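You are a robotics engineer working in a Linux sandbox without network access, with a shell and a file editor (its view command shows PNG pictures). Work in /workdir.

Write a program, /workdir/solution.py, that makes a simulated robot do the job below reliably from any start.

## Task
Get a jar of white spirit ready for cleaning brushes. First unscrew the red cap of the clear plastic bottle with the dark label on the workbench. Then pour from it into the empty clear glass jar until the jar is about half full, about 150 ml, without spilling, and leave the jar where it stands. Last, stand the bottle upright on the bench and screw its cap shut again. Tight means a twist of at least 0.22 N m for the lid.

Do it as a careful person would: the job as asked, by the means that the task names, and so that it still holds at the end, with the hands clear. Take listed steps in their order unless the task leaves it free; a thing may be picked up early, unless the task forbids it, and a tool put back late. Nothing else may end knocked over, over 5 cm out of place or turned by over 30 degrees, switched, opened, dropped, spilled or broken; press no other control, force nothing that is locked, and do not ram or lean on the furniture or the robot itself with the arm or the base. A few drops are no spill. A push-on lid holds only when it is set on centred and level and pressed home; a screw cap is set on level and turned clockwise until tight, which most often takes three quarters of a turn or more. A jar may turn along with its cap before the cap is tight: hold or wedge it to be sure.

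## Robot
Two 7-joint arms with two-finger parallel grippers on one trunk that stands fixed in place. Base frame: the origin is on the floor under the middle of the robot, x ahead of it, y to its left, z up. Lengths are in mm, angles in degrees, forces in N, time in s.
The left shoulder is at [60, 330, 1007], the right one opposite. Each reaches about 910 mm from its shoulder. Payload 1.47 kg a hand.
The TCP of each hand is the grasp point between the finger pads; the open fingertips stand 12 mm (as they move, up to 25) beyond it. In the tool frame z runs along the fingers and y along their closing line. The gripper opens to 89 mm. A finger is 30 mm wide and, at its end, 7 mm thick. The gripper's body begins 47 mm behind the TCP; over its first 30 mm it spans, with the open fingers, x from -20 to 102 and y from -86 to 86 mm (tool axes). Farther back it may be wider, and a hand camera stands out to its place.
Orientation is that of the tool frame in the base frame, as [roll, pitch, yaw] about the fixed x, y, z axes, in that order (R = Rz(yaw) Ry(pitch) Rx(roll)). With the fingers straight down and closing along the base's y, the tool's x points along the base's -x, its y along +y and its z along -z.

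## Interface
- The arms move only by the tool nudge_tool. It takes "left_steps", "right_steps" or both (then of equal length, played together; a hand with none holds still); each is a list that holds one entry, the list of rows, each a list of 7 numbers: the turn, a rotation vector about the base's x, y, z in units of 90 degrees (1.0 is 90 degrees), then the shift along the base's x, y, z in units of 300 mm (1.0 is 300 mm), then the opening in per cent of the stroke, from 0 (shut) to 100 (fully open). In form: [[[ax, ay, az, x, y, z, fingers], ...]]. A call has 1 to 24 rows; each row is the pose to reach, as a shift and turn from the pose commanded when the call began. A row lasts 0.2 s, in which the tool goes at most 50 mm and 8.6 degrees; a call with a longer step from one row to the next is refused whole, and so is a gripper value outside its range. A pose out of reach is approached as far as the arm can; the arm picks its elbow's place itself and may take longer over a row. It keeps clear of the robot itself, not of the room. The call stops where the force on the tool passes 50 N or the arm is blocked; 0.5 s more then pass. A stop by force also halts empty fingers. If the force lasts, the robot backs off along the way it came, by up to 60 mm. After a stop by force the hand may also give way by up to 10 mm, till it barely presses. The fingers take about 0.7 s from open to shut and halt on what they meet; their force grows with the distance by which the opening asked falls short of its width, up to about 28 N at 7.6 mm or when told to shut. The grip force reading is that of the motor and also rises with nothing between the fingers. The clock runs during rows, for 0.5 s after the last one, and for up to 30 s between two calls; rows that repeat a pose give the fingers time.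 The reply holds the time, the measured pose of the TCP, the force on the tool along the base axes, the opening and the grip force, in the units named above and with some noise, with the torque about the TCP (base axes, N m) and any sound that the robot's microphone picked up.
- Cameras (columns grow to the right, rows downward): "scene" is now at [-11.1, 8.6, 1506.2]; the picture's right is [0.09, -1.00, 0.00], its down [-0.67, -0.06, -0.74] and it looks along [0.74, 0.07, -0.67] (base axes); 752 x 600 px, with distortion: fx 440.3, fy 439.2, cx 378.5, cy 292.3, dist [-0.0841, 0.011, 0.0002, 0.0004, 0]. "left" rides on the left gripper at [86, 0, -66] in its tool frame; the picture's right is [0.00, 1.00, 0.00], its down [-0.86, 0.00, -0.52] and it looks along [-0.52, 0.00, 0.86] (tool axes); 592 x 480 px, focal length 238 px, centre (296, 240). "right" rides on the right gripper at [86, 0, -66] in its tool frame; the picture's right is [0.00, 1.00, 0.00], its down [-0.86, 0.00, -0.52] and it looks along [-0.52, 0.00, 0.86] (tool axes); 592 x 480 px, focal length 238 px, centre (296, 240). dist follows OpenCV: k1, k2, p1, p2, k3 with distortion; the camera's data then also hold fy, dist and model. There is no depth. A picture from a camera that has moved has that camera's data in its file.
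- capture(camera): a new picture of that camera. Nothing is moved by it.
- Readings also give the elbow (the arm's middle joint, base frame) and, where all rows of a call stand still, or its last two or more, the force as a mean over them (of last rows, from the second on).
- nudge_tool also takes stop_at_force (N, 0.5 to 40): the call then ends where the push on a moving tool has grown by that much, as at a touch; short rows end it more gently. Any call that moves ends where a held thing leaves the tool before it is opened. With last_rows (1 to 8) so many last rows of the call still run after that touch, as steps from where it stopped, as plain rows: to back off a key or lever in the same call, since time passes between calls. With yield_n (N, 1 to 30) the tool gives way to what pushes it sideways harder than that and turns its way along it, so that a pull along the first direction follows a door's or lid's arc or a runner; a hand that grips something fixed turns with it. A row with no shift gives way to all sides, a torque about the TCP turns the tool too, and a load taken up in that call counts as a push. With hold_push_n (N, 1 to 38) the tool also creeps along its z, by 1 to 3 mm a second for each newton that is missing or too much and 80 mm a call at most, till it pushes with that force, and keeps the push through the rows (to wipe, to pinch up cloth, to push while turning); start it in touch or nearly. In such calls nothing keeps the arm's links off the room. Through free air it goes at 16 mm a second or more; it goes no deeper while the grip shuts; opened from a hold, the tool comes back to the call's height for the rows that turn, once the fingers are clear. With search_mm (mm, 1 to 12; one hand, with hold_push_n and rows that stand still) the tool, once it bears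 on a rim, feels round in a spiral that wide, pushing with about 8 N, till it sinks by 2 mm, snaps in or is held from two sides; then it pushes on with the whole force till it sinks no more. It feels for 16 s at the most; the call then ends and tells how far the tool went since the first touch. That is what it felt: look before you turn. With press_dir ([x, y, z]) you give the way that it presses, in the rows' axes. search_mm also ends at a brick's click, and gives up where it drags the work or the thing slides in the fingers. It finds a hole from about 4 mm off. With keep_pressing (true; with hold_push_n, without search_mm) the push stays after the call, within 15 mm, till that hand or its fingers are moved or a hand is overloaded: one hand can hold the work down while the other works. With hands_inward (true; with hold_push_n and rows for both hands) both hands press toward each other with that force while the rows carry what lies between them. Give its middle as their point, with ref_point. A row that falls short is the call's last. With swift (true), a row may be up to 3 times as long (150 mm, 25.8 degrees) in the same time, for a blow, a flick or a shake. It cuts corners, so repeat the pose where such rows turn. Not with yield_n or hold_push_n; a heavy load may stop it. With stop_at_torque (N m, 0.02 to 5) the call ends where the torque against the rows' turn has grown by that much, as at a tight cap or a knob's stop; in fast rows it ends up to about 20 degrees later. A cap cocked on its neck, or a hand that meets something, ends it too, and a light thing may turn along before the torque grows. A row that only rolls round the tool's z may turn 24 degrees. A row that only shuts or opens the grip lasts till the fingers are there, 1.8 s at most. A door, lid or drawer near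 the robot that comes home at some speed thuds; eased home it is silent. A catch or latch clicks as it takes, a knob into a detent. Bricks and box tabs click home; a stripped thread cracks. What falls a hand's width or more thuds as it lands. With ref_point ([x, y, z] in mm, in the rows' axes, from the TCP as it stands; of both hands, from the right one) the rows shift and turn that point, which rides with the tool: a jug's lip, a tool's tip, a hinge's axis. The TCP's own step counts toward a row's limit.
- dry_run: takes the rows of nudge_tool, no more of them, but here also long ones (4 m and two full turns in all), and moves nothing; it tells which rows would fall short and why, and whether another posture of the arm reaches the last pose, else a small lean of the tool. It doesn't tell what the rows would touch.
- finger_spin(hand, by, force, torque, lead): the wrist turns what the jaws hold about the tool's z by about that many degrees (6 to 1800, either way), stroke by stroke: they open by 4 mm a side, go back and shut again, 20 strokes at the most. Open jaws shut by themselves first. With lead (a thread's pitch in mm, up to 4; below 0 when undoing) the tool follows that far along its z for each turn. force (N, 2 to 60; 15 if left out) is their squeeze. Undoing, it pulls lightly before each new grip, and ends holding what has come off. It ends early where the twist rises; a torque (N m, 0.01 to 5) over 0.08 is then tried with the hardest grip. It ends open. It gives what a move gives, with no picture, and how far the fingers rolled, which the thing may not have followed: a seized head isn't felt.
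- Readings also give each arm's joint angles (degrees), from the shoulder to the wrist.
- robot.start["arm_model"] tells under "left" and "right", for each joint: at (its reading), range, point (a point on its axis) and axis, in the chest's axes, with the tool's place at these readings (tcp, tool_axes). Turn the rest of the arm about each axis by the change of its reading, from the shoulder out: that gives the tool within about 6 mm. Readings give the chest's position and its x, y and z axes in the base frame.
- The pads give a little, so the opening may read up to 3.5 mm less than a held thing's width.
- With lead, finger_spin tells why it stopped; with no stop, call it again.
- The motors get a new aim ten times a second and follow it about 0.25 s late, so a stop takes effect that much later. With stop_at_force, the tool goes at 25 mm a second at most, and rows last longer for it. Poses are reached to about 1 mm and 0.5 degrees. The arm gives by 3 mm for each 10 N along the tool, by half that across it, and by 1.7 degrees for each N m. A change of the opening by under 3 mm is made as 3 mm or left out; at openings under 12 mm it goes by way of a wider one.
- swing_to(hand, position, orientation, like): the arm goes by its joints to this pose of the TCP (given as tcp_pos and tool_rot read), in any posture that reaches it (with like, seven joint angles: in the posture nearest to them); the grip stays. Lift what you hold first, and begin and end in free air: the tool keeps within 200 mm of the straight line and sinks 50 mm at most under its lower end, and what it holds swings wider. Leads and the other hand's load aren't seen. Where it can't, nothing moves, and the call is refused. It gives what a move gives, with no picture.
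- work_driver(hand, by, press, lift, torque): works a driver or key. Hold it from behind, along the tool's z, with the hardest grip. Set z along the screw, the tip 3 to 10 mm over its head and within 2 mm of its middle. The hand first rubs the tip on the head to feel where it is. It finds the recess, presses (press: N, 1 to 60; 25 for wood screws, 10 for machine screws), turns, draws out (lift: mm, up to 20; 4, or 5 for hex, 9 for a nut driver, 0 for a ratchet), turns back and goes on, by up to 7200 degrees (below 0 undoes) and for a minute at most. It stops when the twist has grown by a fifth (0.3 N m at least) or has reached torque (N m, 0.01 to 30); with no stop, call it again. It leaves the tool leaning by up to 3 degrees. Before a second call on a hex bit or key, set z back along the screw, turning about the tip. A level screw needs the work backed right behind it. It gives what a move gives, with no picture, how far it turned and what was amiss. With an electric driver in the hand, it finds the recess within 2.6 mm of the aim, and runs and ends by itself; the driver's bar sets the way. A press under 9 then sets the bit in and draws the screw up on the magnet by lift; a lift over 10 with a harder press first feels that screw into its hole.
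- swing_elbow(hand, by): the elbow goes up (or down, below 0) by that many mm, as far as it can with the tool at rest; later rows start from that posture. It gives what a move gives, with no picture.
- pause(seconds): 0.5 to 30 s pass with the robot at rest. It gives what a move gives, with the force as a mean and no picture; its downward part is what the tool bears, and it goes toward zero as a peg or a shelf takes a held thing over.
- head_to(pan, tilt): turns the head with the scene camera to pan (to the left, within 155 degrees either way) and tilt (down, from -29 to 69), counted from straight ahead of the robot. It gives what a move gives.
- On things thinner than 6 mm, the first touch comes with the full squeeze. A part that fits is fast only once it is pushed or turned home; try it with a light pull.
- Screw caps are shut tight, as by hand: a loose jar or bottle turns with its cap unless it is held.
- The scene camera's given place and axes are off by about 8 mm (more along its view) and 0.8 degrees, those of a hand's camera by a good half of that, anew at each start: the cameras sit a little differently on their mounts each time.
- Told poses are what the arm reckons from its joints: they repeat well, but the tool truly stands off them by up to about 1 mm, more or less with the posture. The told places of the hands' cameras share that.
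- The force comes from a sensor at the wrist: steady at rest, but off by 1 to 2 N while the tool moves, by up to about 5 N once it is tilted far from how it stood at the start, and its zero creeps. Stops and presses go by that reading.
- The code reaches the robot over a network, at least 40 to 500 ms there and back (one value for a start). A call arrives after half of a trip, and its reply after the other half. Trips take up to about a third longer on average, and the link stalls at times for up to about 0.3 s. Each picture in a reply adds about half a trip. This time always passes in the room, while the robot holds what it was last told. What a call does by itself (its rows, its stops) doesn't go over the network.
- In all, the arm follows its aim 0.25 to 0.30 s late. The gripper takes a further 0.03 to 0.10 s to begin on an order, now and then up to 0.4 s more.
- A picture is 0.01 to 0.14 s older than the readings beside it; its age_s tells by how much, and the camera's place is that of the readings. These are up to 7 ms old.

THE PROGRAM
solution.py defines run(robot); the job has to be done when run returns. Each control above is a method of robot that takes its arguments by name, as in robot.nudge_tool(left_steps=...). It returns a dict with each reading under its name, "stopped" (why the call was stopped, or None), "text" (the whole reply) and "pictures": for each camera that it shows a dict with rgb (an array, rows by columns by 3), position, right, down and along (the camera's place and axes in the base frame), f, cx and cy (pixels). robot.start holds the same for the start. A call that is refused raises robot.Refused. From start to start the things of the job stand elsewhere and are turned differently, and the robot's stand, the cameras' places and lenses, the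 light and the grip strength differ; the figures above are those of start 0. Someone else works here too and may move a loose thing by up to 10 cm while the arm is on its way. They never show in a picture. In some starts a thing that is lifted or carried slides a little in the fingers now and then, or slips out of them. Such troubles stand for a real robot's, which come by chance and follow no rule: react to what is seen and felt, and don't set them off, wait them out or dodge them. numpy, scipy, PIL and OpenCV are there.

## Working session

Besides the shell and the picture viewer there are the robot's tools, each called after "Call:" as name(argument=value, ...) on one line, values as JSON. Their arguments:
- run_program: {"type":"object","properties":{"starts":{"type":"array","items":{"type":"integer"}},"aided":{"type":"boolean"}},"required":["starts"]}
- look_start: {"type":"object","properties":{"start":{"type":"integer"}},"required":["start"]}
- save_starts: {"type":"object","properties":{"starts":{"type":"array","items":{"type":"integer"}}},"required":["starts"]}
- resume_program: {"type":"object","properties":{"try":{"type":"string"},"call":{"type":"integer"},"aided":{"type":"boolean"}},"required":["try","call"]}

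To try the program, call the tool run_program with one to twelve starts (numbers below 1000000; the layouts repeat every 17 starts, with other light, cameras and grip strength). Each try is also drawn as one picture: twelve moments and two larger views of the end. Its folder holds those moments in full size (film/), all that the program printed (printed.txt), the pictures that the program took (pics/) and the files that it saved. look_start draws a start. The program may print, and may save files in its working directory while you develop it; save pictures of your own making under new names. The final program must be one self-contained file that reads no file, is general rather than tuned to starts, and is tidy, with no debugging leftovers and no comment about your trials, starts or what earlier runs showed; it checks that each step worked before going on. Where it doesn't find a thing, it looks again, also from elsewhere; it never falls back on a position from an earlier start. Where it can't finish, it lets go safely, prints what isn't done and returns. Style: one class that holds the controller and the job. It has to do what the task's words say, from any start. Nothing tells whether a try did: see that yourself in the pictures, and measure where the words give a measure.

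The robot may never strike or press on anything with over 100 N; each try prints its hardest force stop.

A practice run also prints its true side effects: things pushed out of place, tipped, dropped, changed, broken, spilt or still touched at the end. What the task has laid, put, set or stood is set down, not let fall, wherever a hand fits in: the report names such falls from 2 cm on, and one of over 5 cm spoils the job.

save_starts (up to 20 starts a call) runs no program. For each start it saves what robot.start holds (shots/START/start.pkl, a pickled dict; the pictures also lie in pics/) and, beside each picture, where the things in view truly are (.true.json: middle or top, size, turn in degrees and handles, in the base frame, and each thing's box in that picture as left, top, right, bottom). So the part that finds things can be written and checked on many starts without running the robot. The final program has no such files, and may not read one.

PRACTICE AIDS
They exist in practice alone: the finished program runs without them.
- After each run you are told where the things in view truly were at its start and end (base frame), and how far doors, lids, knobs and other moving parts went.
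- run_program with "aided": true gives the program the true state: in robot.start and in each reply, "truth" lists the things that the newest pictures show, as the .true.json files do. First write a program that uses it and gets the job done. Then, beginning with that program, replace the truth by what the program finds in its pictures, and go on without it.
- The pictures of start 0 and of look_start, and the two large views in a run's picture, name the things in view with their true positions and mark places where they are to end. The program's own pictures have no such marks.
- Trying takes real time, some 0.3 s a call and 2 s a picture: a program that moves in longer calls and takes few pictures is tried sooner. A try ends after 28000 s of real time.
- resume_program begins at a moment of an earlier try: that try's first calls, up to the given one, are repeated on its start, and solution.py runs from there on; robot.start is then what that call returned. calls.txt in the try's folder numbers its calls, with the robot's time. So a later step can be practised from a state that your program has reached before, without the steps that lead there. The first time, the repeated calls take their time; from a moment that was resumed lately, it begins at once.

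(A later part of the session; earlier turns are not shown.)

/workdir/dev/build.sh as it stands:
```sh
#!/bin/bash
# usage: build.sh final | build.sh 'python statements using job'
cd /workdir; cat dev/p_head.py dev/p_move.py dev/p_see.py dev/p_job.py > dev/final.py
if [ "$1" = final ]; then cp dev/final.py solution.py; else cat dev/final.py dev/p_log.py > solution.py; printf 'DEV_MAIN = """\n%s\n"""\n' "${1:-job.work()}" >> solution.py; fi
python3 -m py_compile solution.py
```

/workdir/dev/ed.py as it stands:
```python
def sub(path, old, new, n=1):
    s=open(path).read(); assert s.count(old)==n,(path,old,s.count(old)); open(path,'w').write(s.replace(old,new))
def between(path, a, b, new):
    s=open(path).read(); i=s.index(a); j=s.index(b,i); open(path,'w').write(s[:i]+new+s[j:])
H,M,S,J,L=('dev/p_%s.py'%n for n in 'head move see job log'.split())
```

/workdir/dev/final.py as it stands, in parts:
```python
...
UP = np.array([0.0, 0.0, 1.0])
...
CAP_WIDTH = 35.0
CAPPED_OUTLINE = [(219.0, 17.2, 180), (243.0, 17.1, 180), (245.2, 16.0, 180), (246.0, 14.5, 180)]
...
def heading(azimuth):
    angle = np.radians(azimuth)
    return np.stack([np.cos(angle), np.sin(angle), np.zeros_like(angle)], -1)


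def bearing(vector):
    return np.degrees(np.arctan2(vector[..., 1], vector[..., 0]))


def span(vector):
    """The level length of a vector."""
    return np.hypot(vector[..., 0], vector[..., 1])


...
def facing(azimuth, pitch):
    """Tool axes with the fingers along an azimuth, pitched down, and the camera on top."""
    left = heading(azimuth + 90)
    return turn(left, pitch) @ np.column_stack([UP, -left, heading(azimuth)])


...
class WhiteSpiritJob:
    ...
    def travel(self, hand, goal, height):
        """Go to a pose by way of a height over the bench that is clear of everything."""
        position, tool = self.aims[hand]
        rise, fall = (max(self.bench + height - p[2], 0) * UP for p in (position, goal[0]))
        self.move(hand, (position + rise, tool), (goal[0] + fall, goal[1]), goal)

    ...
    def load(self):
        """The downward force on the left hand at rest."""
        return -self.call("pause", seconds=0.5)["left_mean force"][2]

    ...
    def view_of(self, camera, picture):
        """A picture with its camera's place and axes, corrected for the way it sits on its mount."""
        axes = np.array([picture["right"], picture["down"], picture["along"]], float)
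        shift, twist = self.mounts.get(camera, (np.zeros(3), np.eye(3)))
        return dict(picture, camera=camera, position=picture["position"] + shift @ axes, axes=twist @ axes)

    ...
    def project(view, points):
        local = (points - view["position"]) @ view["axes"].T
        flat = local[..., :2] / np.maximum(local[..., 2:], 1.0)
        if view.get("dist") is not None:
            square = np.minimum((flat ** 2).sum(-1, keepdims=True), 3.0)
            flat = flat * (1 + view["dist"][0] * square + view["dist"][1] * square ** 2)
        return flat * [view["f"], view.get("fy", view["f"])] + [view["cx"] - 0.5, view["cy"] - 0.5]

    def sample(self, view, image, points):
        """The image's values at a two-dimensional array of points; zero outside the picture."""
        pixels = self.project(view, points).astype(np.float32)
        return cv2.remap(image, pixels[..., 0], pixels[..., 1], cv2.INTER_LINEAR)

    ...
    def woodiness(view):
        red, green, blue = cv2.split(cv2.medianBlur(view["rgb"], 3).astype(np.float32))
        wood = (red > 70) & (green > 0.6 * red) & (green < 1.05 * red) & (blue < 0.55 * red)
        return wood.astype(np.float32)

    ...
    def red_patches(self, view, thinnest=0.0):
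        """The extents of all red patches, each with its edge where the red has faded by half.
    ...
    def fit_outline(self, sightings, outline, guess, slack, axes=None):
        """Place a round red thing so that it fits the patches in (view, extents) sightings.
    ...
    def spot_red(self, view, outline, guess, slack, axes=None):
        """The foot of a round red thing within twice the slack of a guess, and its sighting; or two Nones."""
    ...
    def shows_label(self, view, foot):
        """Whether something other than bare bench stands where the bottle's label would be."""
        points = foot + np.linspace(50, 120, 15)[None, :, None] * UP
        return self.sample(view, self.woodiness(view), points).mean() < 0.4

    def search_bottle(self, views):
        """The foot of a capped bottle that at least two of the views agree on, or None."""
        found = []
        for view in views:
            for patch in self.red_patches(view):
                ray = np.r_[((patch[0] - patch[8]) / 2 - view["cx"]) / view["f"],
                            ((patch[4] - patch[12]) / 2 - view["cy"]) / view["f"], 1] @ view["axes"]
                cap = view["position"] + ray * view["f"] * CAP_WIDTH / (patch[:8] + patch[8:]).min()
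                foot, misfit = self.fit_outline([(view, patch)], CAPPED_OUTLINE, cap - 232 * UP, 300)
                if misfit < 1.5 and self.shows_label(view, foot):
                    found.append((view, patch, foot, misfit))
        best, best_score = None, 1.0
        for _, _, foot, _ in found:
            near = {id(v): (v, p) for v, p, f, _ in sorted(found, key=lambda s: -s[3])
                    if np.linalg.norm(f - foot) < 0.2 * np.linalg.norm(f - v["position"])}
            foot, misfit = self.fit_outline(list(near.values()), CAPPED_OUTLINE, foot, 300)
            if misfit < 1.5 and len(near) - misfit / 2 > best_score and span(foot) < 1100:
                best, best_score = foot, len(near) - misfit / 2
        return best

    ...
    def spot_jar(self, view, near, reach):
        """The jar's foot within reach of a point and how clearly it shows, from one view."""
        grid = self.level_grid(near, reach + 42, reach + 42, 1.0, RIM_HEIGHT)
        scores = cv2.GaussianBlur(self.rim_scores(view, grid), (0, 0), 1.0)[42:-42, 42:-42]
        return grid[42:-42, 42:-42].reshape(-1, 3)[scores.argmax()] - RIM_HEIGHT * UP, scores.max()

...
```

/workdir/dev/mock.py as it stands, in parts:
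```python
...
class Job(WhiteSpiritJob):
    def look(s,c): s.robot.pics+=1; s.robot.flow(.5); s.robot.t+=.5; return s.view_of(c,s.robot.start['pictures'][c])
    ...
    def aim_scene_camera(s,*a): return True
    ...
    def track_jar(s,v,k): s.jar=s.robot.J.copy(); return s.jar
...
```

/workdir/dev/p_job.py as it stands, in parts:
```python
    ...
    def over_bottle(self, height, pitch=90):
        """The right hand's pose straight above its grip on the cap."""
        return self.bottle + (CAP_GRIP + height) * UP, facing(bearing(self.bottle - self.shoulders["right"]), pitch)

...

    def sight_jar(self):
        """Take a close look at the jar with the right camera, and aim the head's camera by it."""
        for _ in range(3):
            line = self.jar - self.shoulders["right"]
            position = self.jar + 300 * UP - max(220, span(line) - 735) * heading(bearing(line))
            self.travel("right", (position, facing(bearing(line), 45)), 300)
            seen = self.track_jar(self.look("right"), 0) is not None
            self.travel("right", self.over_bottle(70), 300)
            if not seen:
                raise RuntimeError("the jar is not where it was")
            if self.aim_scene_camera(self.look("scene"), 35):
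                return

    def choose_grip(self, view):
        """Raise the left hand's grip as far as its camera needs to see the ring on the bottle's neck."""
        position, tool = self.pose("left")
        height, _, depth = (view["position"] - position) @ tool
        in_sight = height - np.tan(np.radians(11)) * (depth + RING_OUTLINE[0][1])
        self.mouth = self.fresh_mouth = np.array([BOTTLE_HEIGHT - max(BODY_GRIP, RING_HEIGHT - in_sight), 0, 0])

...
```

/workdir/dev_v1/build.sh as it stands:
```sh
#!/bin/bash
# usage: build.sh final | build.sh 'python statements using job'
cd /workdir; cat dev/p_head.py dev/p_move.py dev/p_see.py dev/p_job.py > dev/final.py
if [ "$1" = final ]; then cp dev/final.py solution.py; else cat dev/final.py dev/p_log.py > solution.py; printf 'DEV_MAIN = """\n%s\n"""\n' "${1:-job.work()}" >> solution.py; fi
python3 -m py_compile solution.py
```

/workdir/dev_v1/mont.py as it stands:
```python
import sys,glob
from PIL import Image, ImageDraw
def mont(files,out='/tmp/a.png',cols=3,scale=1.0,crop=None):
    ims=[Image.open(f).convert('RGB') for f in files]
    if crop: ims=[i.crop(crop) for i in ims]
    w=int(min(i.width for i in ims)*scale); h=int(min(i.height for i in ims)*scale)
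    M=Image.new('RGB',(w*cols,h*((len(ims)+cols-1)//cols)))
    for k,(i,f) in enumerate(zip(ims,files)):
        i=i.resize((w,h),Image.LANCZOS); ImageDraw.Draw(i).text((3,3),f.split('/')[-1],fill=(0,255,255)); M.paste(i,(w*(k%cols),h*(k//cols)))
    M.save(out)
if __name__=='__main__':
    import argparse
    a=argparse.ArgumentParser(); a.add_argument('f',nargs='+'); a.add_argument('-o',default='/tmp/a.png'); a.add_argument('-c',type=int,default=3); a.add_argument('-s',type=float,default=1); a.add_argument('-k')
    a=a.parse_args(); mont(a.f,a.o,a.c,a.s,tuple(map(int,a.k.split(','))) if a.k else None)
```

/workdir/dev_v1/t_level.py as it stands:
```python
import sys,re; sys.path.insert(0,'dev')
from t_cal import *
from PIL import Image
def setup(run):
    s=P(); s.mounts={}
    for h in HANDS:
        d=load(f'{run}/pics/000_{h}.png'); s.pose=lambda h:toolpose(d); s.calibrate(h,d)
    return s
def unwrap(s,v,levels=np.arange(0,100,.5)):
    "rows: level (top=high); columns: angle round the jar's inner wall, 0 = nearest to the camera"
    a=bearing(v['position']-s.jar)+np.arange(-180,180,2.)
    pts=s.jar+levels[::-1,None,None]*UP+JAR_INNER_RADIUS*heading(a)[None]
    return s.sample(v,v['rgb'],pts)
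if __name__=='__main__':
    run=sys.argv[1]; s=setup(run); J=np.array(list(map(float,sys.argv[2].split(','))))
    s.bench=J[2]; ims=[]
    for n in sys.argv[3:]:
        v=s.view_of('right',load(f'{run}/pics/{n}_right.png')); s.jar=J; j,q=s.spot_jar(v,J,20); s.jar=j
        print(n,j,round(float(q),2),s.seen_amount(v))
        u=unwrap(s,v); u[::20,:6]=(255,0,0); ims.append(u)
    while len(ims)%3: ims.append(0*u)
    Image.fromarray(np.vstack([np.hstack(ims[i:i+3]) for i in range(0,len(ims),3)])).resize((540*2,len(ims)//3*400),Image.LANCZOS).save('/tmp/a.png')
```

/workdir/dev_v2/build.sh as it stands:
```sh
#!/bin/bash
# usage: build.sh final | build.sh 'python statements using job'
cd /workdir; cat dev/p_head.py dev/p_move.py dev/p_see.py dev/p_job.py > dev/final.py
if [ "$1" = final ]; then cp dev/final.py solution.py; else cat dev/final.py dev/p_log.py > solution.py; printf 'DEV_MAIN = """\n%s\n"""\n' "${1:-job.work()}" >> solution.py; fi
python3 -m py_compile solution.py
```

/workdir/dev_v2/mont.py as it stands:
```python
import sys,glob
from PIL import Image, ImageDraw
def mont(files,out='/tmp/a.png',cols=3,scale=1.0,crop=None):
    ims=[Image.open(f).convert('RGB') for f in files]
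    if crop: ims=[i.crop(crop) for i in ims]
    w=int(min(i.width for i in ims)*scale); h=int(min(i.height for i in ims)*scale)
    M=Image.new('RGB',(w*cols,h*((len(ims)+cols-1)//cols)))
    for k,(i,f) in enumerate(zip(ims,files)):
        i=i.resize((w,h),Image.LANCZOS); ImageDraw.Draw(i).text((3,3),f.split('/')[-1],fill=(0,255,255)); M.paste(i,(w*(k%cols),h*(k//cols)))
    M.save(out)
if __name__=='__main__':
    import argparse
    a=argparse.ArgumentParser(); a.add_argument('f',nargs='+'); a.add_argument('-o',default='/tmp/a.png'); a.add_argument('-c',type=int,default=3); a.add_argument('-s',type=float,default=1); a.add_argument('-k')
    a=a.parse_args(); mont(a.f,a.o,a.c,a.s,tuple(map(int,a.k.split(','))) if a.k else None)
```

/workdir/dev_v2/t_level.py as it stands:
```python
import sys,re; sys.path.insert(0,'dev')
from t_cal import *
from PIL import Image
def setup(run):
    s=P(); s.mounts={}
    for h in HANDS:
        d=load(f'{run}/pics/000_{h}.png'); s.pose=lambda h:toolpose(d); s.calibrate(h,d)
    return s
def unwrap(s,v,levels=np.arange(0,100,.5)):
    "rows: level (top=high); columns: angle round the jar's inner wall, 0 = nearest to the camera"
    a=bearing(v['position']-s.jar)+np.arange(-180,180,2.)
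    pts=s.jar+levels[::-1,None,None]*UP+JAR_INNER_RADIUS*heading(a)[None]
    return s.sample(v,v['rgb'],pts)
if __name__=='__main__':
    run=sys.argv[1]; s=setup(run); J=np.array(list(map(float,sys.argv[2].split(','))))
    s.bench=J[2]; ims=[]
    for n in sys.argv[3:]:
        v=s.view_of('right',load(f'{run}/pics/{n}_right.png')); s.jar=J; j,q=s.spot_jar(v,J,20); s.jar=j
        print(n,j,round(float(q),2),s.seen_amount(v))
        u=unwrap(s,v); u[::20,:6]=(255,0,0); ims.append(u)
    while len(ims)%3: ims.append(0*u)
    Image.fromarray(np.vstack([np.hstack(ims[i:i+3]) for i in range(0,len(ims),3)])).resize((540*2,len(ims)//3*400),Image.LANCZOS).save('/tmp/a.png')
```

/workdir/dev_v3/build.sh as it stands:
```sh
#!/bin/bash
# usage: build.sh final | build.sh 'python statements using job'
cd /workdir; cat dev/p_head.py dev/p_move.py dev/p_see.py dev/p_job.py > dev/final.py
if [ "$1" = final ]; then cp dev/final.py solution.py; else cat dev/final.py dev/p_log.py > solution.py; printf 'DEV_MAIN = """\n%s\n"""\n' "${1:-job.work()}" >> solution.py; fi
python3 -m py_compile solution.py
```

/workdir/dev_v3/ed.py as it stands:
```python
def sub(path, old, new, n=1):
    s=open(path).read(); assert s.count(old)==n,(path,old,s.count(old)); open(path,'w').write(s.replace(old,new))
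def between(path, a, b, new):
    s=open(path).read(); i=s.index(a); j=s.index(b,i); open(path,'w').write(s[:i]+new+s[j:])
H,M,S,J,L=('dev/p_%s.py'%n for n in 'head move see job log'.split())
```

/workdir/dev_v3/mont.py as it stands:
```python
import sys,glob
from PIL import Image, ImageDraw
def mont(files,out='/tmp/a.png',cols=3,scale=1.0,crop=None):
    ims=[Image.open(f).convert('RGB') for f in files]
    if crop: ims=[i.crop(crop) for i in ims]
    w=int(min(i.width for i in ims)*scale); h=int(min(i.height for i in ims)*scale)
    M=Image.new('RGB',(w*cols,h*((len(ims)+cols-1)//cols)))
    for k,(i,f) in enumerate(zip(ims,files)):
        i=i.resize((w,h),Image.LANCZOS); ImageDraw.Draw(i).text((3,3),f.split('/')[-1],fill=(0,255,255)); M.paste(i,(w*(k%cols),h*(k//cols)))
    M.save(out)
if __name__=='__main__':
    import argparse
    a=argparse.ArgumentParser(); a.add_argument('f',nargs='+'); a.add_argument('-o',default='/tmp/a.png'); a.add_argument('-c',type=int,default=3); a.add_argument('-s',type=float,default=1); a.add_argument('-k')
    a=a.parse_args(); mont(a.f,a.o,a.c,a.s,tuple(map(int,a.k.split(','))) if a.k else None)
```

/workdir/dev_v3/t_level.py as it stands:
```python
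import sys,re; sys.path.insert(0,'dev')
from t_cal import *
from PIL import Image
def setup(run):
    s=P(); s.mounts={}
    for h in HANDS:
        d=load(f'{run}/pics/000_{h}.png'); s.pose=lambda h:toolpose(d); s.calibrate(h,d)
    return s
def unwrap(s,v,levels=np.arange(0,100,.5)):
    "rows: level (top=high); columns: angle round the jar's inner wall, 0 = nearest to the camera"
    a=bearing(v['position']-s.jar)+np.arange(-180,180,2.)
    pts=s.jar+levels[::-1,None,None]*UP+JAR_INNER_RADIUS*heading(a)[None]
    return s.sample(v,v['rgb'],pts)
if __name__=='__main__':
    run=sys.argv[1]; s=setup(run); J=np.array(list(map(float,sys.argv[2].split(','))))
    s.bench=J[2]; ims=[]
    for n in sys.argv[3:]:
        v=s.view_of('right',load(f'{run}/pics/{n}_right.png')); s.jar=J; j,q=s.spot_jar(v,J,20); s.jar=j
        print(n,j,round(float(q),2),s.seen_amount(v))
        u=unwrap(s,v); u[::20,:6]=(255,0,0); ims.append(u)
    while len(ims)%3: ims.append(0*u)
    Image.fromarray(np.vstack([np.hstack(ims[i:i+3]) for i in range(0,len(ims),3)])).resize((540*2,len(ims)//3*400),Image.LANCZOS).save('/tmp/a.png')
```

```bash
cd /workdir; cat > /tmp/t30.py <<'E'
import sys; sys.path.insert(0,'dev')
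from t_level import *
run='runs/011_start30'; s=setup(run); print(s.mounts)
B=np.array([689,-144,780.])
V=[]
for n in ('000_left','000_right','000_scene','007_right','008_scene','010_right','021_right','022_scene'):
    v=s.view_of(n[4:],load(f'{run}/pics/{n}.png')); V.append(v)
    k,sg=s.spot_red(v,CAPPED_OUTLINE,B,(1,100,100)); k2,_=s.spot_red(v,CAPPED_OUTLINE,B,(100,100,100))
    print(n,s.project(v,B+235*UP),k,k2, None if sg is None else sg[1][[0,8,4,12]])
print(s.search_bottle(V[:5]))
E
python3 /tmp/t30.py; python3 dev/mont.py runs/011_start30/pics/{000_left,000_right,000_scene,007_right,008_scene,010_right}.png -c 3
```

```text
{'left': (array([-3. ,  1.9,  1.3]), array([[ 1.,  0.,  0.],
       [-0.,  1., -0.],
       [-0.,  0.,  1.]])), 'right': (array([0.7, 1.2, 2. ]), array([[ 1., -0.,  0.],
       [ 0.,  1., -0.],
       [-0.,  0.,  1.]]))}
000_left [155.8 349.1] None None None
000_right [315.  363.6] [ 687.6 -144.4  780. ] [ 673.7 -145.6  788.5] [ 324.9 -305.1  373.9 -349.1]
000_scene [374.9 268.4] [ 695.  -153.1  780. ] [ 660.3 -146.4  804.7] [ 386.9 -370.1  277.9 -258.1]
007_right [241.7 128.8] [ 687.3 -143.7  780.1] [ 683.3 -147.2  787.7] [ 256.9 -226.1  149.9 -112.1]
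008_scene [374.9 268.4] [ 695.  -153.1  780. ] [ 660.4 -146.5  804.6] [ 386.9 -370.1  277.9 -258.1]
010_right [299.  187.6] [ 687.8 -143.7  780.1] [ 686.7 -144.   784. ] [ 316.9 -281.1  208.9 -168.1]
021_right [418.1 226.7] [ 687.2 -142.8  780. ] [ 684.5 -141.   785.8] [ 432.9 -399.1  241.9 -213.1]
022_scene [512.4 254.8] [ 700.4 -160.   780. ] [ 662.4 -150.6  806.4] [ 528.9 -510.1  264.9 -243.1]
[ 666.3 -146.5  793.5]
```

View /tmp/a.png

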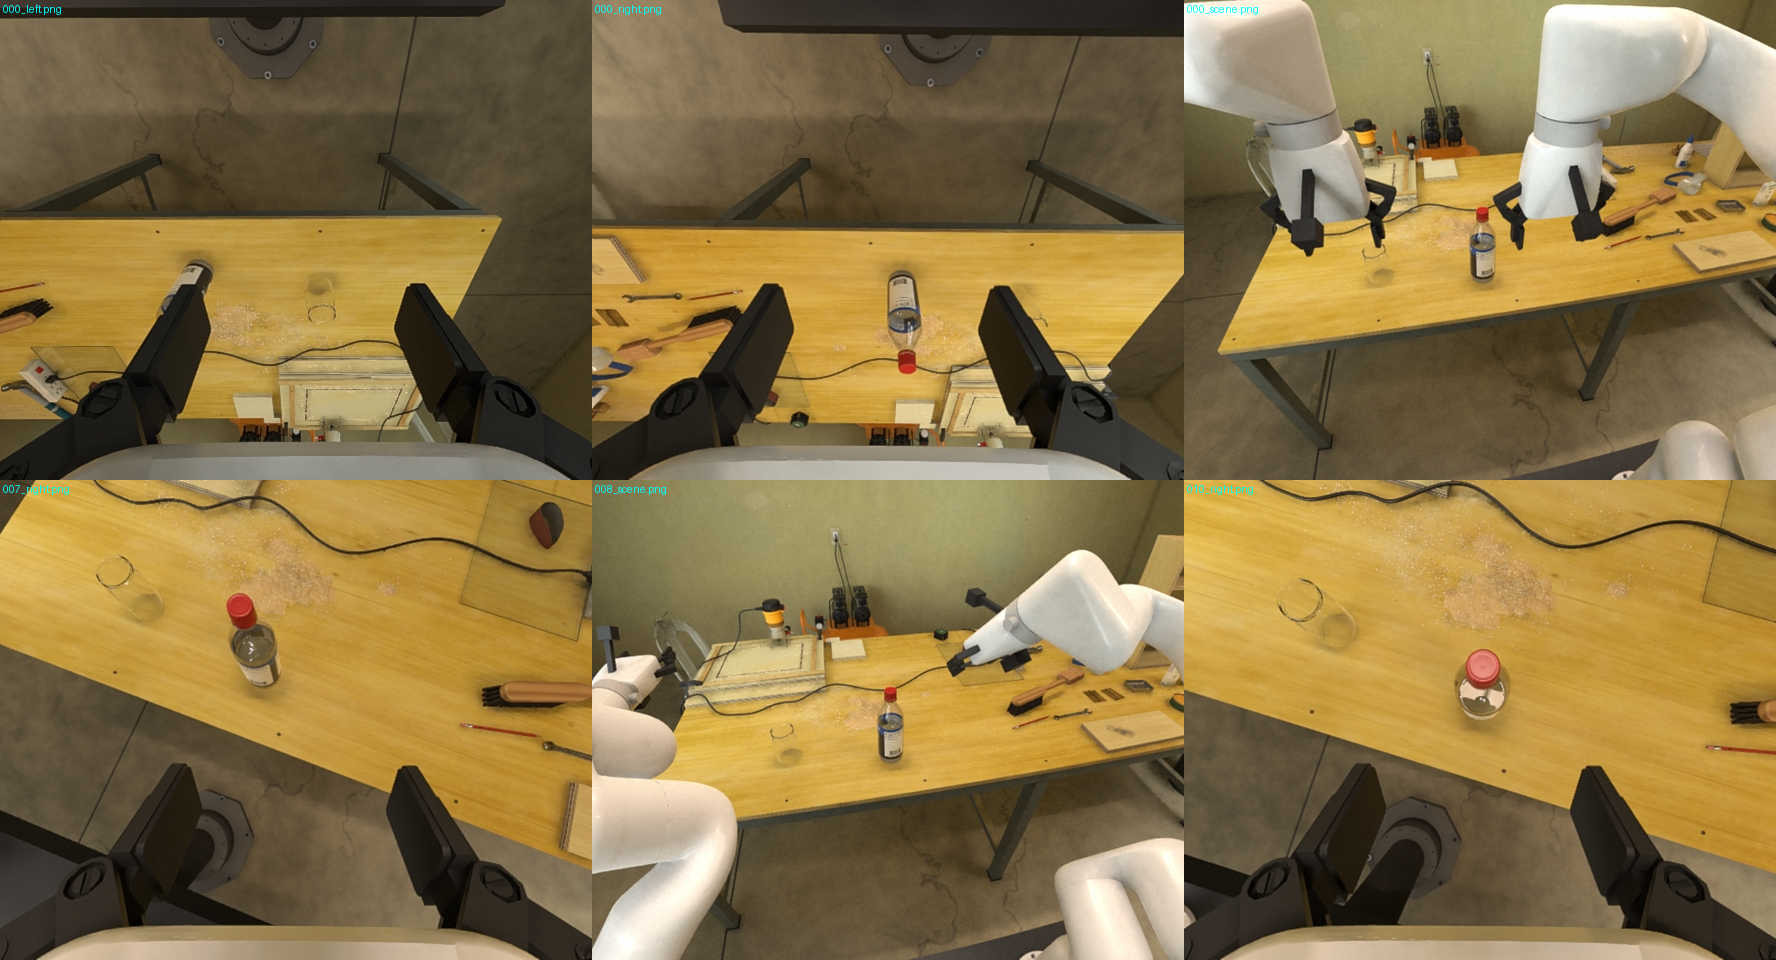

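```bash
cd /workdir; cat >> /tmp/t30.py <<'E'
print()
for view in V:
    for patch in s.red_patches(view):
        ray = np.r_[((patch[0] - patch[8]) / 2 - view["cx"]) / view["f"], ((patch[4] - patch[12]) / 2 - view["cy"]) / view["f"], 1] @ view["axes"]
        cap = view["position"] + ray * view["f"] * CAP_WIDTH / (patch[:8] + patch[8:]).min()
        foot, misfit = s.fit_outline([(view, patch)], CAPPED_OUTLINE, cap - 232 * UP, 300)
        print(view['camera'],patch[[0,4]],foot,round(misfit,2),s.shows_label(view, foot))
        if misfit<1.5:
            points = foot + np.linspace(50, 120, 15)[None, :, None] * UP
            print('    ',s.sample(view, s.woodiness(view), points))
E
python3 /tmp/t30.py | tail -32
```

```text
       [-0.,  0.,  1.]])), 'right': (array([0.7, 1.2, 2. ]), array([[ 1., -0.,  0.],
       [ 0.,  1., -0.],
       [-0.,  0.,  1.]]))}
000_left [155.8 349.1] None None None
000_right [315.  363.6] [ 687.6 -144.4  780. ] [ 673.7 -145.6  788.5] [ 324.9 -305.1  373.9 -349.1]
000_scene [374.9 268.4] [ 695.  -153.1  780. ] [ 660.3 -146.4  804.7] [ 386.9 -370.1  277.9 -258.1]
007_right [241.7 128.8] [ 687.3 -143.7  780.1] [ 683.3 -147.2  787.7] [ 256.9 -226.1  149.9 -112.1]
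008_scene [374.9 268.4] [ 695.  -153.1  780. ] [ 660.4 -146.5  804.6] [ 386.9 -370.1  277.9 -258.1]
010_right [299.  187.6] [ 687.8 -143.7  780.1] [ 686.7 -144.   784. ] [ 316.9 -281.1  208.9 -168.1]
021_right [418.1 226.7] [ 687.2 -142.8  780. ] [ 684.5 -141.   785.8] [ 432.9 -399.1  241.9 -213.1]
022_scene [512.4 254.8] [ 700.4 -160.   780. ] [ 662.4 -150.6  806.4] [ 528.9 -510.1  264.9 -243.1]
[ 666.3 -146.5  793.5]

right [324.9 373.9] [ 672.9 -145.7  789. ] 0.37 True
     [[0.  0.  0.  0.  0.  0.  0.  0.  0.  0.  0.  0.  0.  0.  0.5]]
right [184.9 401.9] [1412.3 -687.5  507.9] 1.21 False
     [[1. 1. 1. 1. 1. 1. 1. 1. 1. 1. 1. 1. 1. 1. 1.]]
scene [386.9 277.9] [ 653.8 -145.2  809.3] 0.41 True
     [[0. 0. 0. 0. 0. 0. 0. 0. 0. 0. 0. 0. 0. 0. 0.]]
right [551.9  67.9] [1273.3 -645.6  551.7] 6.44 False
right [256.9 149.9] [ 683.2 -147.3  787.8] 0.38 False
     [[0.  0.2 1.  1.  1.  1.  1.  1.  1.  0.5 0.  0.  0.  0.  0. ]]
scene [386.9 277.9] [ 654.  -145.3  809.1] 0.38 True
     [[0. 0. 0. 0. 0. 0. 0. 0. 0. 0. 0. 0. 0. 0. 0.]]
right [316.9 208.9] [ 686.7 -144.   784.1] 0.35 True
     [[0. 0. 0. 0. 0. 0. 0. 0. 0. 0. 0. 0. 0. 0. 0.]]
right [591.9 274.9] [ 697.2 -456.   740.4] 3.2 False
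right [432.9 241.9] [ 684.5 -141.   785.9] 0.28 False
     [[1.  1.  1.  1.  1.  1.  1.  1.  1.  1.  1.  1.  1.  0.1 0. ]]
scene [648.9 228.9] [ 891.1 -463.4  781.2] 3.33 False
scene [528.9 264.9] [ 656.2 -149.1  810.7] 0.59 True
     [[0. 0. 0. 0. 0. 0. 0. 0. 0. 0. 0. 0. 0. 0. 0.]]
```

```bash
cd /workdir; cat > dev/t_survey.py <<'E'
import sys; sys.path.insert(0,'dev')
from t_reg import *
lay="841,-271;646,0 780,-5;725,244 701,-103;664,284 675,-343;715,193 817,28;658,14 639,54;547,304 812,2;671,130 731,24;778,324 593,-193;765,191 643,-203;596,41 755,-96;624,236 614,-298;709,26 587,-164;641,259 689,-144;746,174 596,-332;726,216 680,-238;552,-50 655,-219;621,-13"
lay=[[np.array(eval(p)+(780.,)) for p in e.split(';')] for e in lay.split()]
def one(run):
    s=setup(run); B,J=lay[int(run.split('start')[1])%17]
    pics=sorted(glob.glob(run+'/pics/*.png'))[:5]
    V=[s.view_of(f[:-4].split('_')[-1],load(f)) for f in pics]; rej=[]; fp=[]
    for f,view in zip(pics,V):
        for patch in s.red_patches(view):
            ray = np.r_[((patch[0] - patch[8]) / 2 - view["cx"]) / view["f"], ((patch[4] - patch[12]) / 2 - view["cy"]) / view["f"], 1] @ view["axes"]
            cap = view["position"] + ray * view["f"] * CAP_WIDTH / (patch[:8] + patch[8:]).min()
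            foot, misfit = s.fit_outline([(view, patch)], CAPPED_OUTLINE, cap - 232 * UP, 300)
            true=np.linalg.norm(s.project(view,B+235*UP)-[(patch[0] - patch[8]) / 2,(patch[4] - patch[12]) / 2])<15
            ok=misfit<1.5 and s.shows_label(view,foot)
            if true and not ok: rej.append((f[-13:-4],round(float(misfit),1)))
            if ok and not true: fp.append((f[-13:-4],foot.round().tolist()))
    b=s.search_bottle(V)
    return run,None if b is None else b-B,rej,fp
if __name__=='__main__':
  R=Pool(2).map(one,[r for a in sys.argv[1:] for r in sorted(glob.glob(f'runs/{a}_start*'))])
  for r in R:
    if r[1] is None or np.abs(r[1]).max()>7 or r[2] or r[3]: print(*r)
  E=np.array([r[1] for r in R if r[1] is not None]); print(len(R),E.std(0),np.abs(E).max(0))
E
python3 dev/t_survey.py 009 010 011 012
python3 - <<'E'
import sys; sys.path.insert(0,'dev')
from ed import *
between(S,'    def shows_label(','    def search_bottle(','''    def shows_label(self, view, foot):
        """Whether something other than bare bench stands where the bottle's label would be."""
        nearer = np.array([0, 17, 34])[:, None, None] * heading(bearing(view["position"] - foot))
        points = foot + nearer + np.linspace(50, 120, 15)[:, None] * UP
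        return self.sample(view, self.woodiness(view), points).mean(1).min() < 0.4

''')
E
dev/build.sh final; python3 dev/t_survey.py 009 010 011 012
```

```text
runs/009_start0 [-9.5  1.3  8.2] [] []
runs/009_start15 [-6.5 -1.   8.4] [] [('/000_left', [1611.0, -49.0, 552.0])]
runs/009_start3 [-24.9   9.3  11.2] [('/000_left', 2.6), ('000_scene', 2.2), ('006_right', 0.3)] []
runs/009_start8 [ 1.   2.6 -3.4] [('000_scene', 1.9)] []
runs/010_start0 [-36.9   2.1  14.1] [('006_right', 0.4)] []
runs/010_start10 [-2.2 -2.3 -0.1] [('/000_left', 3.2)] [('000_scene', [2110.0, -67.0, 429.0])]
runs/010_start14 [ 2.9 -0.5 -4.9] [('007_right', 0.4)] []
runs/010_start15 [-6.9 -1.   8.7] [] [('/000_left', [1611.0, -49.0, 552.0])]
runs/010_start2 [-2.7 -1.7  1.8] [('/000_left', 1.8)] []
runs/010_start3 [-25.1   9.3  11.3] [('/000_left', 2.6), ('000_scene', 2.2), ('006_right', 0.3)] []
runs/010_start7 [-11.1   5.6  10.9] [('006_right', 0.3)] []
runs/010_start8 [ 0.8  2.6 -3.3] [('000_scene', 1.9)] []
runs/011_start18 [-5.7 -8.7  3. ] [] []
runs/011_start20 [-3.7  1.9  5.1] [('/000_left', 2.6)] [('007_scene', [1575.0, -774.0, 340.0])]
runs/011_start26 [-1.2  1.2  0.1] [] [('007_scene', [2198.0, 4.0, 375.0]), ('007_scene', [2200.0, -155.0, 372.0]), ('007_scene', [1782.0, -870.0, 281.0])]
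runs/011_start27 [-5.  -3.2  4. ] [] [('000_scene', [1591.0, 41.0, 618.0]), ('008_scene', [1719.0, 44.0, 568.0])]
runs/011_start30 [-22.7  -2.5  13.5] [('007_right', 0.4)] []
runs/011_start31 [-1.5 -2.2 -2.1] [('006_right', 0.3)] []
runs/012_start24 [-3.6 -3.3  1. ] [] [('/000_left', [1700.0, -71.0, 534.0]), ('000_scene', [1435.0, -628.0, 445.0])]
runs/012_start28 [ 2.8 -0.1 -0.2] [('000_scene', 2.1)] []
runs/012_start32 [-3.2 -1.4  3.1] [('007_right', 0.4)] []
runs/012_start35 [ 0.8  1.2 -0.5] [] [('008_scene', [1733.0, -871.0, 357.0])]
runs/012_start37 [-17.6  15.    6.6] [('008_right', 0.4)] []
44 [8.4 3.7 4.8] [36.9 15.  14.1]
runs/009_start0 [-9.5  1.3  8.2] [] []
runs/009_start15 [-6.5 -1.   8.4] [] [('/000_left', [1611.0, -49.0, 552.0])]
runs/009_start3 [ 1.6 -1.5 -2. ] [('/000_left', 2.6), ('000_scene', 2.2)] []
runs/009_start8 [ 1.   2.6 -3.4] [('000_scene', 1.9)] []
runs/010_start0 [-36.9   2.1  14.1] [('006_right', 0.4)] []
runs/010_start10 [-2.2 -2.3 -0.1] [('/000_left', 3.2)] [('000_scene', [2110.0, -67.0, 429.0])]
runs/010_start14 [ 2.9 -0.5 -4.9] [('007_right', 0.4)] []
runs/010_start15 [-6.9 -1.   8.7] [] [('/000_left', [1611.0, -49.0, 552.0])]
runs/010_start2 [-2.7 -1.7  1.8] [('/000_left', 1.8)] []
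runs/010_start3 [ 1.7 -1.2 -1.8] [('/000_left', 2.6), ('000_scene', 2.2)] []
runs/010_start8 [ 0.8  2.6 -3.3] [('000_scene', 1.9)] []
runs/011_start18 [-5.7 -8.7  3. ] [] []
runs/011_start20 [-3.7  1.9  5.1] [('/000_left', 2.6)] [('007_scene', [1575.0, -774.0, 340.0])]
runs/011_start26 [-1.2  1.2  0.1] [] [('007_scene', [2198.0, 4.0, 375.0]), ('007_scene', [2200.0, -155.0, 372.0]), ('007_scene', [1782.0, -870.0, 281.0])]
runs/011_start27 [-5.  -3.2  4. ] [] [('000_scene', [1591.0, 41.0, 618.0]), ('008_scene', [1719.0, 44.0, 568.0])]
runs/011_start31 [-1.5 -2.2 -2.1] [('006_right', 0.3)] []
runs/012_start24 [-3.6 -3.3  1. ] [] [('/000_left', [1700.0, -71.0, 534.0]), ('000_scene', [1435.0, -628.0, 445.0])]
runs/012_start28 [ 2.8 -0.1 -0.2] [('000_scene', 2.1)] []
runs/012_start35 [ 0.8  1.2 -0.5] [] [('008_scene', [1733.0, -871.0, 357.0])]
44 [6.  2.  3.8] [36.9  8.7 14.1]
```

```bash
cd /workdir; python3 - <<'E'
import sys; sys.path.insert(0,'dev')
from ed import *
sub(S,'''                if misfit < 1.5 and self.shows_label(view, foot):
''','''                if misfit < 1.5 and span(foot) < 1200:
''')
sub(S,'''            if misfit < 1.5 and len(near) - misfit / 2 > best_score and span(foot) < 1100:
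                best, best_score = foot, len(near) - misfit / 2
''','''            labels = sum(self.shows_label(view, foot) for view, _ in near.values())
            if misfit < 1.5 and labels - misfit / 2 > best_score:
                best, best_score = foot, labels - misfit / 2
''')
E
dev/build.sh final; python3 dev/t_survey.py 009 010 011 012; ls dev/*.py
```

```text
runs/009_start0 [-9.5  1.3  8.2] [] []
runs/009_start15 [-6.5 -1.   8.4] [] [('/000_left', [1611.0, -49.0, 552.0])]
runs/009_start3 [ 1.6 -1.5 -2. ] [('/000_left', 2.6), ('000_scene', 2.2)] []
runs/009_start8 [ 1.   2.6 -3.4] [('000_scene', 1.9)] []
runs/010_start0 [-10.6   0.9   9.2] [('006_right', 0.4)] []
runs/010_start10 [-2.2 -2.3 -0.1] [('/000_left', 3.2)] [('000_scene', [2110.0, -67.0, 429.0])]
runs/010_start14 [ 1.5 -0.8 -4.3] [('007_right', 0.4)] []
runs/010_start15 [-6.9 -1.   8.7] [] [('/000_left', [1611.0, -49.0, 552.0])]
runs/010_start2 [-2.7 -1.7  1.8] [('/000_left', 1.8)] []
runs/010_start3 [ 1.7 -1.2 -1.8] [('/000_left', 2.6), ('000_scene', 2.2)] []
runs/010_start8 [ 0.8  2.6 -3.3] [('000_scene', 1.9)] []
runs/011_start18 [-5.7 -8.7  3. ] [] []
runs/011_start20 [-3.7  1.9  5.1] [('/000_left', 2.6)] [('007_scene', [1575.0, -774.0, 340.0])]
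runs/011_start26 [-1.2  1.2  0.1] [] [('007_scene', [2198.0, 4.0, 375.0]), ('007_scene', [2200.0, -155.0, 372.0]), ('007_scene', [1782.0, -870.0, 281.0])]
runs/011_start27 [-5.  -3.2  4. ] [] [('000_scene', [1591.0, 41.0, 618.0]), ('008_scene', [1719.0, 44.0, 568.0])]
runs/011_start31 [-1.  -0.9 -1.5] [('006_right', 0.3)] []
runs/012_start24 [-3.6 -3.3  1. ] [] [('/000_left', [1700.0, -71.0, 534.0]), ('000_scene', [1435.0, -628.0, 445.0])]
runs/012_start28 [ 2.8 -0.1 -0.2] [('000_scene', 2.1)] []
runs/012_start35 [ 0.8  1.2 -0.5] [] [('008_scene', [1733.0, -871.0, 357.0])]
44 [3.1 2.  3.4] [10.6  8.7  9.2]
dev/cam.py
dev/e1.py
dev/e2.py
dev/e3.py
dev/ed.py
dev/final.py
dev/fing.py
dev/jarview.py
dev/k2.py
dev/k3.py
dev/kin.py
dev/lib.py
dev/mock.py
dev/mont.py
dev/p_head.py
dev/p_job.py
dev/p_log.py
dev/p_move.py
dev/p_see.py
dev/res17.py
dev/t_bloat.py
dev/t_cal.py
dev/t_close.py
dev/t_face.py
dev/t_flip.py
dev/t_flow.py
dev/t_level.py
dev/t_level2.py
dev/t_level3.py
dev/t_level4.py
dev/t_level5.py
dev/t_level6.py
dev/t_level7.py
dev/t_level8.py
dev/t_level9.py
dev/t_mask.py
dev/t_red.py
dev/t_reg.py
dev/t_see.py
dev/t_survey.py
dev/t_wall.py
dev/vol.py
```

```bash
cd /workdir; python3 - <<'E'
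import sys; sys.path.insert(0,'dev')
from ed import *
between(J,'    def sight_jar(self):','    def choose_grip(','''    def sight_jar(self):
        """Take a close look at the jar with the right camera, and aim the head's camera by it if it keeps still."""
        for _ in range(3):
            before, _ = self.spot_jar(self.look("scene"), self.jar, 35)
            line = self.jar - self.shoulders["right"]
            position = self.jar + 300 * UP - max(220, span(line) - 735) * heading(bearing(line))
            self.travel("right", (position, facing(bearing(line), 45)), 300)
            seen = self.track_jar(self.look("right"), 0) is not None
            self.travel("right", self.over_bottle(70), 300)
            if not seen:
                raise RuntimeError("the jar is not where it was")
            view = self.look("scene")
            if span(self.spot_jar(view, self.jar, 35)[0] - before) < 4 and self.aim_scene_camera(view, 35):
                return

''')
E
dev/build.sh final; python3 dev/mock.py | grep -c "job is done"; awk 'length>120{print FILENAME": "FNR": "length}' dev/p_{head,move,see,job}.py; cat dev/mock.py
```

```text
17
dev/p_move.py: 50: 121
dev/p_see.py: 98: 122
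dev/p_job.py: 329: 122
import sys,pickle; sys.path.insert(0,'dev')
exec(open('dev/final.py').read())
from jarview import truth
warnings.simplefilter('ignore'); np.set_printoptions(precision=0,suppress=True,linewidth=200)
class Mock:
    class Refused(Exception): pass
    def __init__(m,i):
        m.start=pickle.load(open(f'shots/{i}/start.pkl','rb')); T=truth(i); m.B=T['white spirit bottle']*[1,1,0]+780*UP; m.J=T['brush jar']*[1,1,0]+780*UP; m.BR=np.eye(3)
        m.p={h:(np.array(m.start[h+'_tcp_pos']),Rotation.from_euler('xyz',m.start[h+'_tool_rot'],degrees=True).as_matrix()) for h in HANDS}
        m.w={h:88.8 for h in HANDS}; m.held={}; m.t=0; m.vol=400; m.jar=0; m.cap='on'; m.low=1e9; m.near=1e9; m.calls=0; m.pics=0; m.tilts=[]
    def reply(m,stopped=None,dt=0,**k):
        m.t+=dt+.3; m.calls+=1; r=dict(time=m.t,stopped=stopped,text='',pictures={},**k)
        for h in HANDS:
            f=[0,0,-(0.4+m.vol*.00765) if h in m.held and m.B[2]>780.5 else 0]
            r.update({h+'_tcp_pos':m.p[h][0].tolist(),h+'_tool_rot':Rotation.from_matrix(m.p[h][1]).as_euler('xyz',degrees=True).tolist(),h+'_grip_width':m.w[h],h+'_finger_force':28*(m.w[h] in (34,75)),h+'_contact_force':f,h+'_mean force':f,h+'_joint angles':[0,0,0,0,0,0,20]})
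        return r
    def flow(m,dt):
        tilt=np.degrees(np.arccos(np.clip(m.BR[2,2],-1,1)))
        for _ in range(int(round(dt/.1))):
            q=1.3*max(tilt-WhiteSpiritJob.spilling_tilt(m.vol),0)**1.8*.1 if tilt>50 else 0; m.vol-=q; m.jar+=q
    def nudge_tool(m,stop_at_force=None,**k):
        h='left' if 'left_steps' in k else 'right'; rows=np.array(k[h+'_steps'][0]); assert 1<=len(rows)<=24; p0,R0=m.p[h]
        for r in rows:
            p,R=p0+r[3:6]*300,Rotation.from_rotvec(r[:3]*90,degrees=True).as_matrix()@R0
            assert np.linalg.norm(p-m.p[h][0])<=50 and np.linalg.norm(turn_between(m.p[h][1],R))<=(8.6 if R[:,2]@m.p[h][1][:,2]<.99999 else 24)
            m.p[h]=p,R
            if r[6]==0 and m.w[h] not in (34,75,0):
                up=(p-m.B)[2]; m.w[h]=0 if span(p-m.B)>8 else 34 if up>200 else 75
                if m.w[h] and not m.held: m.held[h]=((m.B-p)@R,R.T@m.BR)
            if r[6]>0:
                m.w[h]=r[6]*.888; m.held.pop(h,None)
                if h=='right' and m.cap=='held': m.cap='loose'
            if h in m.held:
                m.B,m.BR=p+R@m.held[h][0],R@m.held[h][1]; low=m.B[2]-38*np.sqrt(max(0,1-m.BR[2,2]**2))
                if m.BR[2,2]<.99: m.low=min(m.low,low-780)
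                elif low<890: m.near=min(m.near,span(m.B-m.J)-75)
                if stop_at_force and m.B[2]<780:
                    m.p[h]=p+UP*(780-m.B[2]),R; m.B[2]=780; return m.reply('stopped in row: force',1)
            if h=='right' and m.cap=='held' and stop_at_force and p[2]<780+245+8: return m.reply('stopped in row: force',1)
            m.flow(.2); m.t+=.2
        m.flow(.8); return m.reply(dt=.5)
    def dry_run(m,**k): return m.reply()
    def pause(m,seconds): m.flow(seconds+.8); return m.reply(dt=seconds+.5)
    def head_to(m,**k): return m.reply(dt=1)
    def swing_to(m,hand,position,orientation,like): m.p[hand]=np.array(position,float),Rotation.from_euler('xyz',orientation,degrees=True).as_matrix(); return m.reply(dt=5)
    def finger_spin(m,hand,by,**k):
        if by<0: m.cap='held'; m.p[hand]=m.p[hand][0]+9*UP,m.p[hand][1]; return m.reply('it has come off its thread and is still held',40)
        m.cap='tight'; m.w[hand]=50; return m.reply('the twist at the wrist rose to the torque asked for',40,**{'fingers rolled':400})
class Job(WhiteSpiritJob):
    def look(s,c): s.robot.pics+=1; s.robot.flow(.5); s.robot.t+=.5; return s.view_of(c,s.robot.start['pictures'][c])
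    def survey(s,views): s.bottle,s.jar,s.bench=s.robot.B.copy(),s.robot.J.copy(),780.; s.map_bench([s.view_of(c,p) for c,p in s.robot.start['pictures'].items()])
    def aim_scene_camera(s,*a): return True
    def shows_wall(s,*a): return True
    def track_jar(s,v,k): s.jar=s.robot.J.copy(); return s.jar
    def spot_red(s,v,o,g,sl,axes=None): return (g if o is CAP_OUTLINE or sl[0]==25 else s.robot.B.copy()),(dict(position=s.pose('left')[0]+s.pose('left')[1]@[86,0,-66]),None)
    def fit_outline(s,*a): return s.robot.B.copy(),0
    def spot_neck(s,v,r): return s.robot.B.copy()
    def seen_amount(s,v,f,e): s.robot.tilts.append(round(s.tilt,1)); return s.robot.jar if s.robot.jar>30 else None
    def way_round_jar(s,*a): s.corner=super().way_round_jar(*a); return s.corner
if __name__=='__main__':
  for i in range(17):
    m=Mock(i); B0=m.B.copy(); j=Job(m); j.corner=None; j.work()
    print(i,B0[:2],'J',m.J[:2],'W',m.B,'via',j.corner,'az',round(j.azimuth),'jar',round(m.jar),m.cap,'low',round(m.low),'near',round(m.near),'t',round(m.t),m.calls,m.pics)
  print(np.array(m.tilts).tolist())
```

```bash
cd /workdir && ls && ls dev && wc -l dev/p_*.py solution.py && cat dev/build.sh
```

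```text
__pycache__
dev
dev_v1
dev_v2
dev_v3
dev_v4
pics
runs
shots
solution.py
start0
build.sh
cam.py
drop.txt
e1.py
e2.py
e3.py
ed.py
final.py
fing.py
flip.txt
jarview.py
k2.py
k3.py
kin.py
lib.py
mock.py
mont.py
p_head.py
p_job.py
p_log.py
p_move.py
p_see.py
res17.py
res17.txt
t_bloat.py
t_cal.py
t_close.py
t_face.py
t_flip.py
t_flow.py
t_level.py
t_level2.py
t_level3.py
t_level4.py
t_level5.py
t_level6.py
t_level7.py
t_level8.py
t_level9.py
t_mask.py
t_red.py
t_reg.py
t_see.py
t_survey.py
t_wall.py
tail.txt
vol.py
    90 dev/p_head.py
   610 dev/p_job.py
    48 dev/p_log.py
   109 dev/p_move.py
   257 dev/p_see.py
  1066 solution.py
  2180 total
#!/bin/bash
# usage: build.sh final | build.sh 'python statements using job'
cd /workdir; cat dev/p_head.py dev/p_move.py dev/p_see.py dev/p_job.py > dev/final.py
if [ "$1" = final ]; then cp dev/final.py solution.py; else cat dev/final.py dev/p_log.py > solution.py; printf 'DEV_MAIN = """\n%s\n"""\n' "${1:-job.work()}" >> solution.py; fi
python3 -m py_compile solution.py
```

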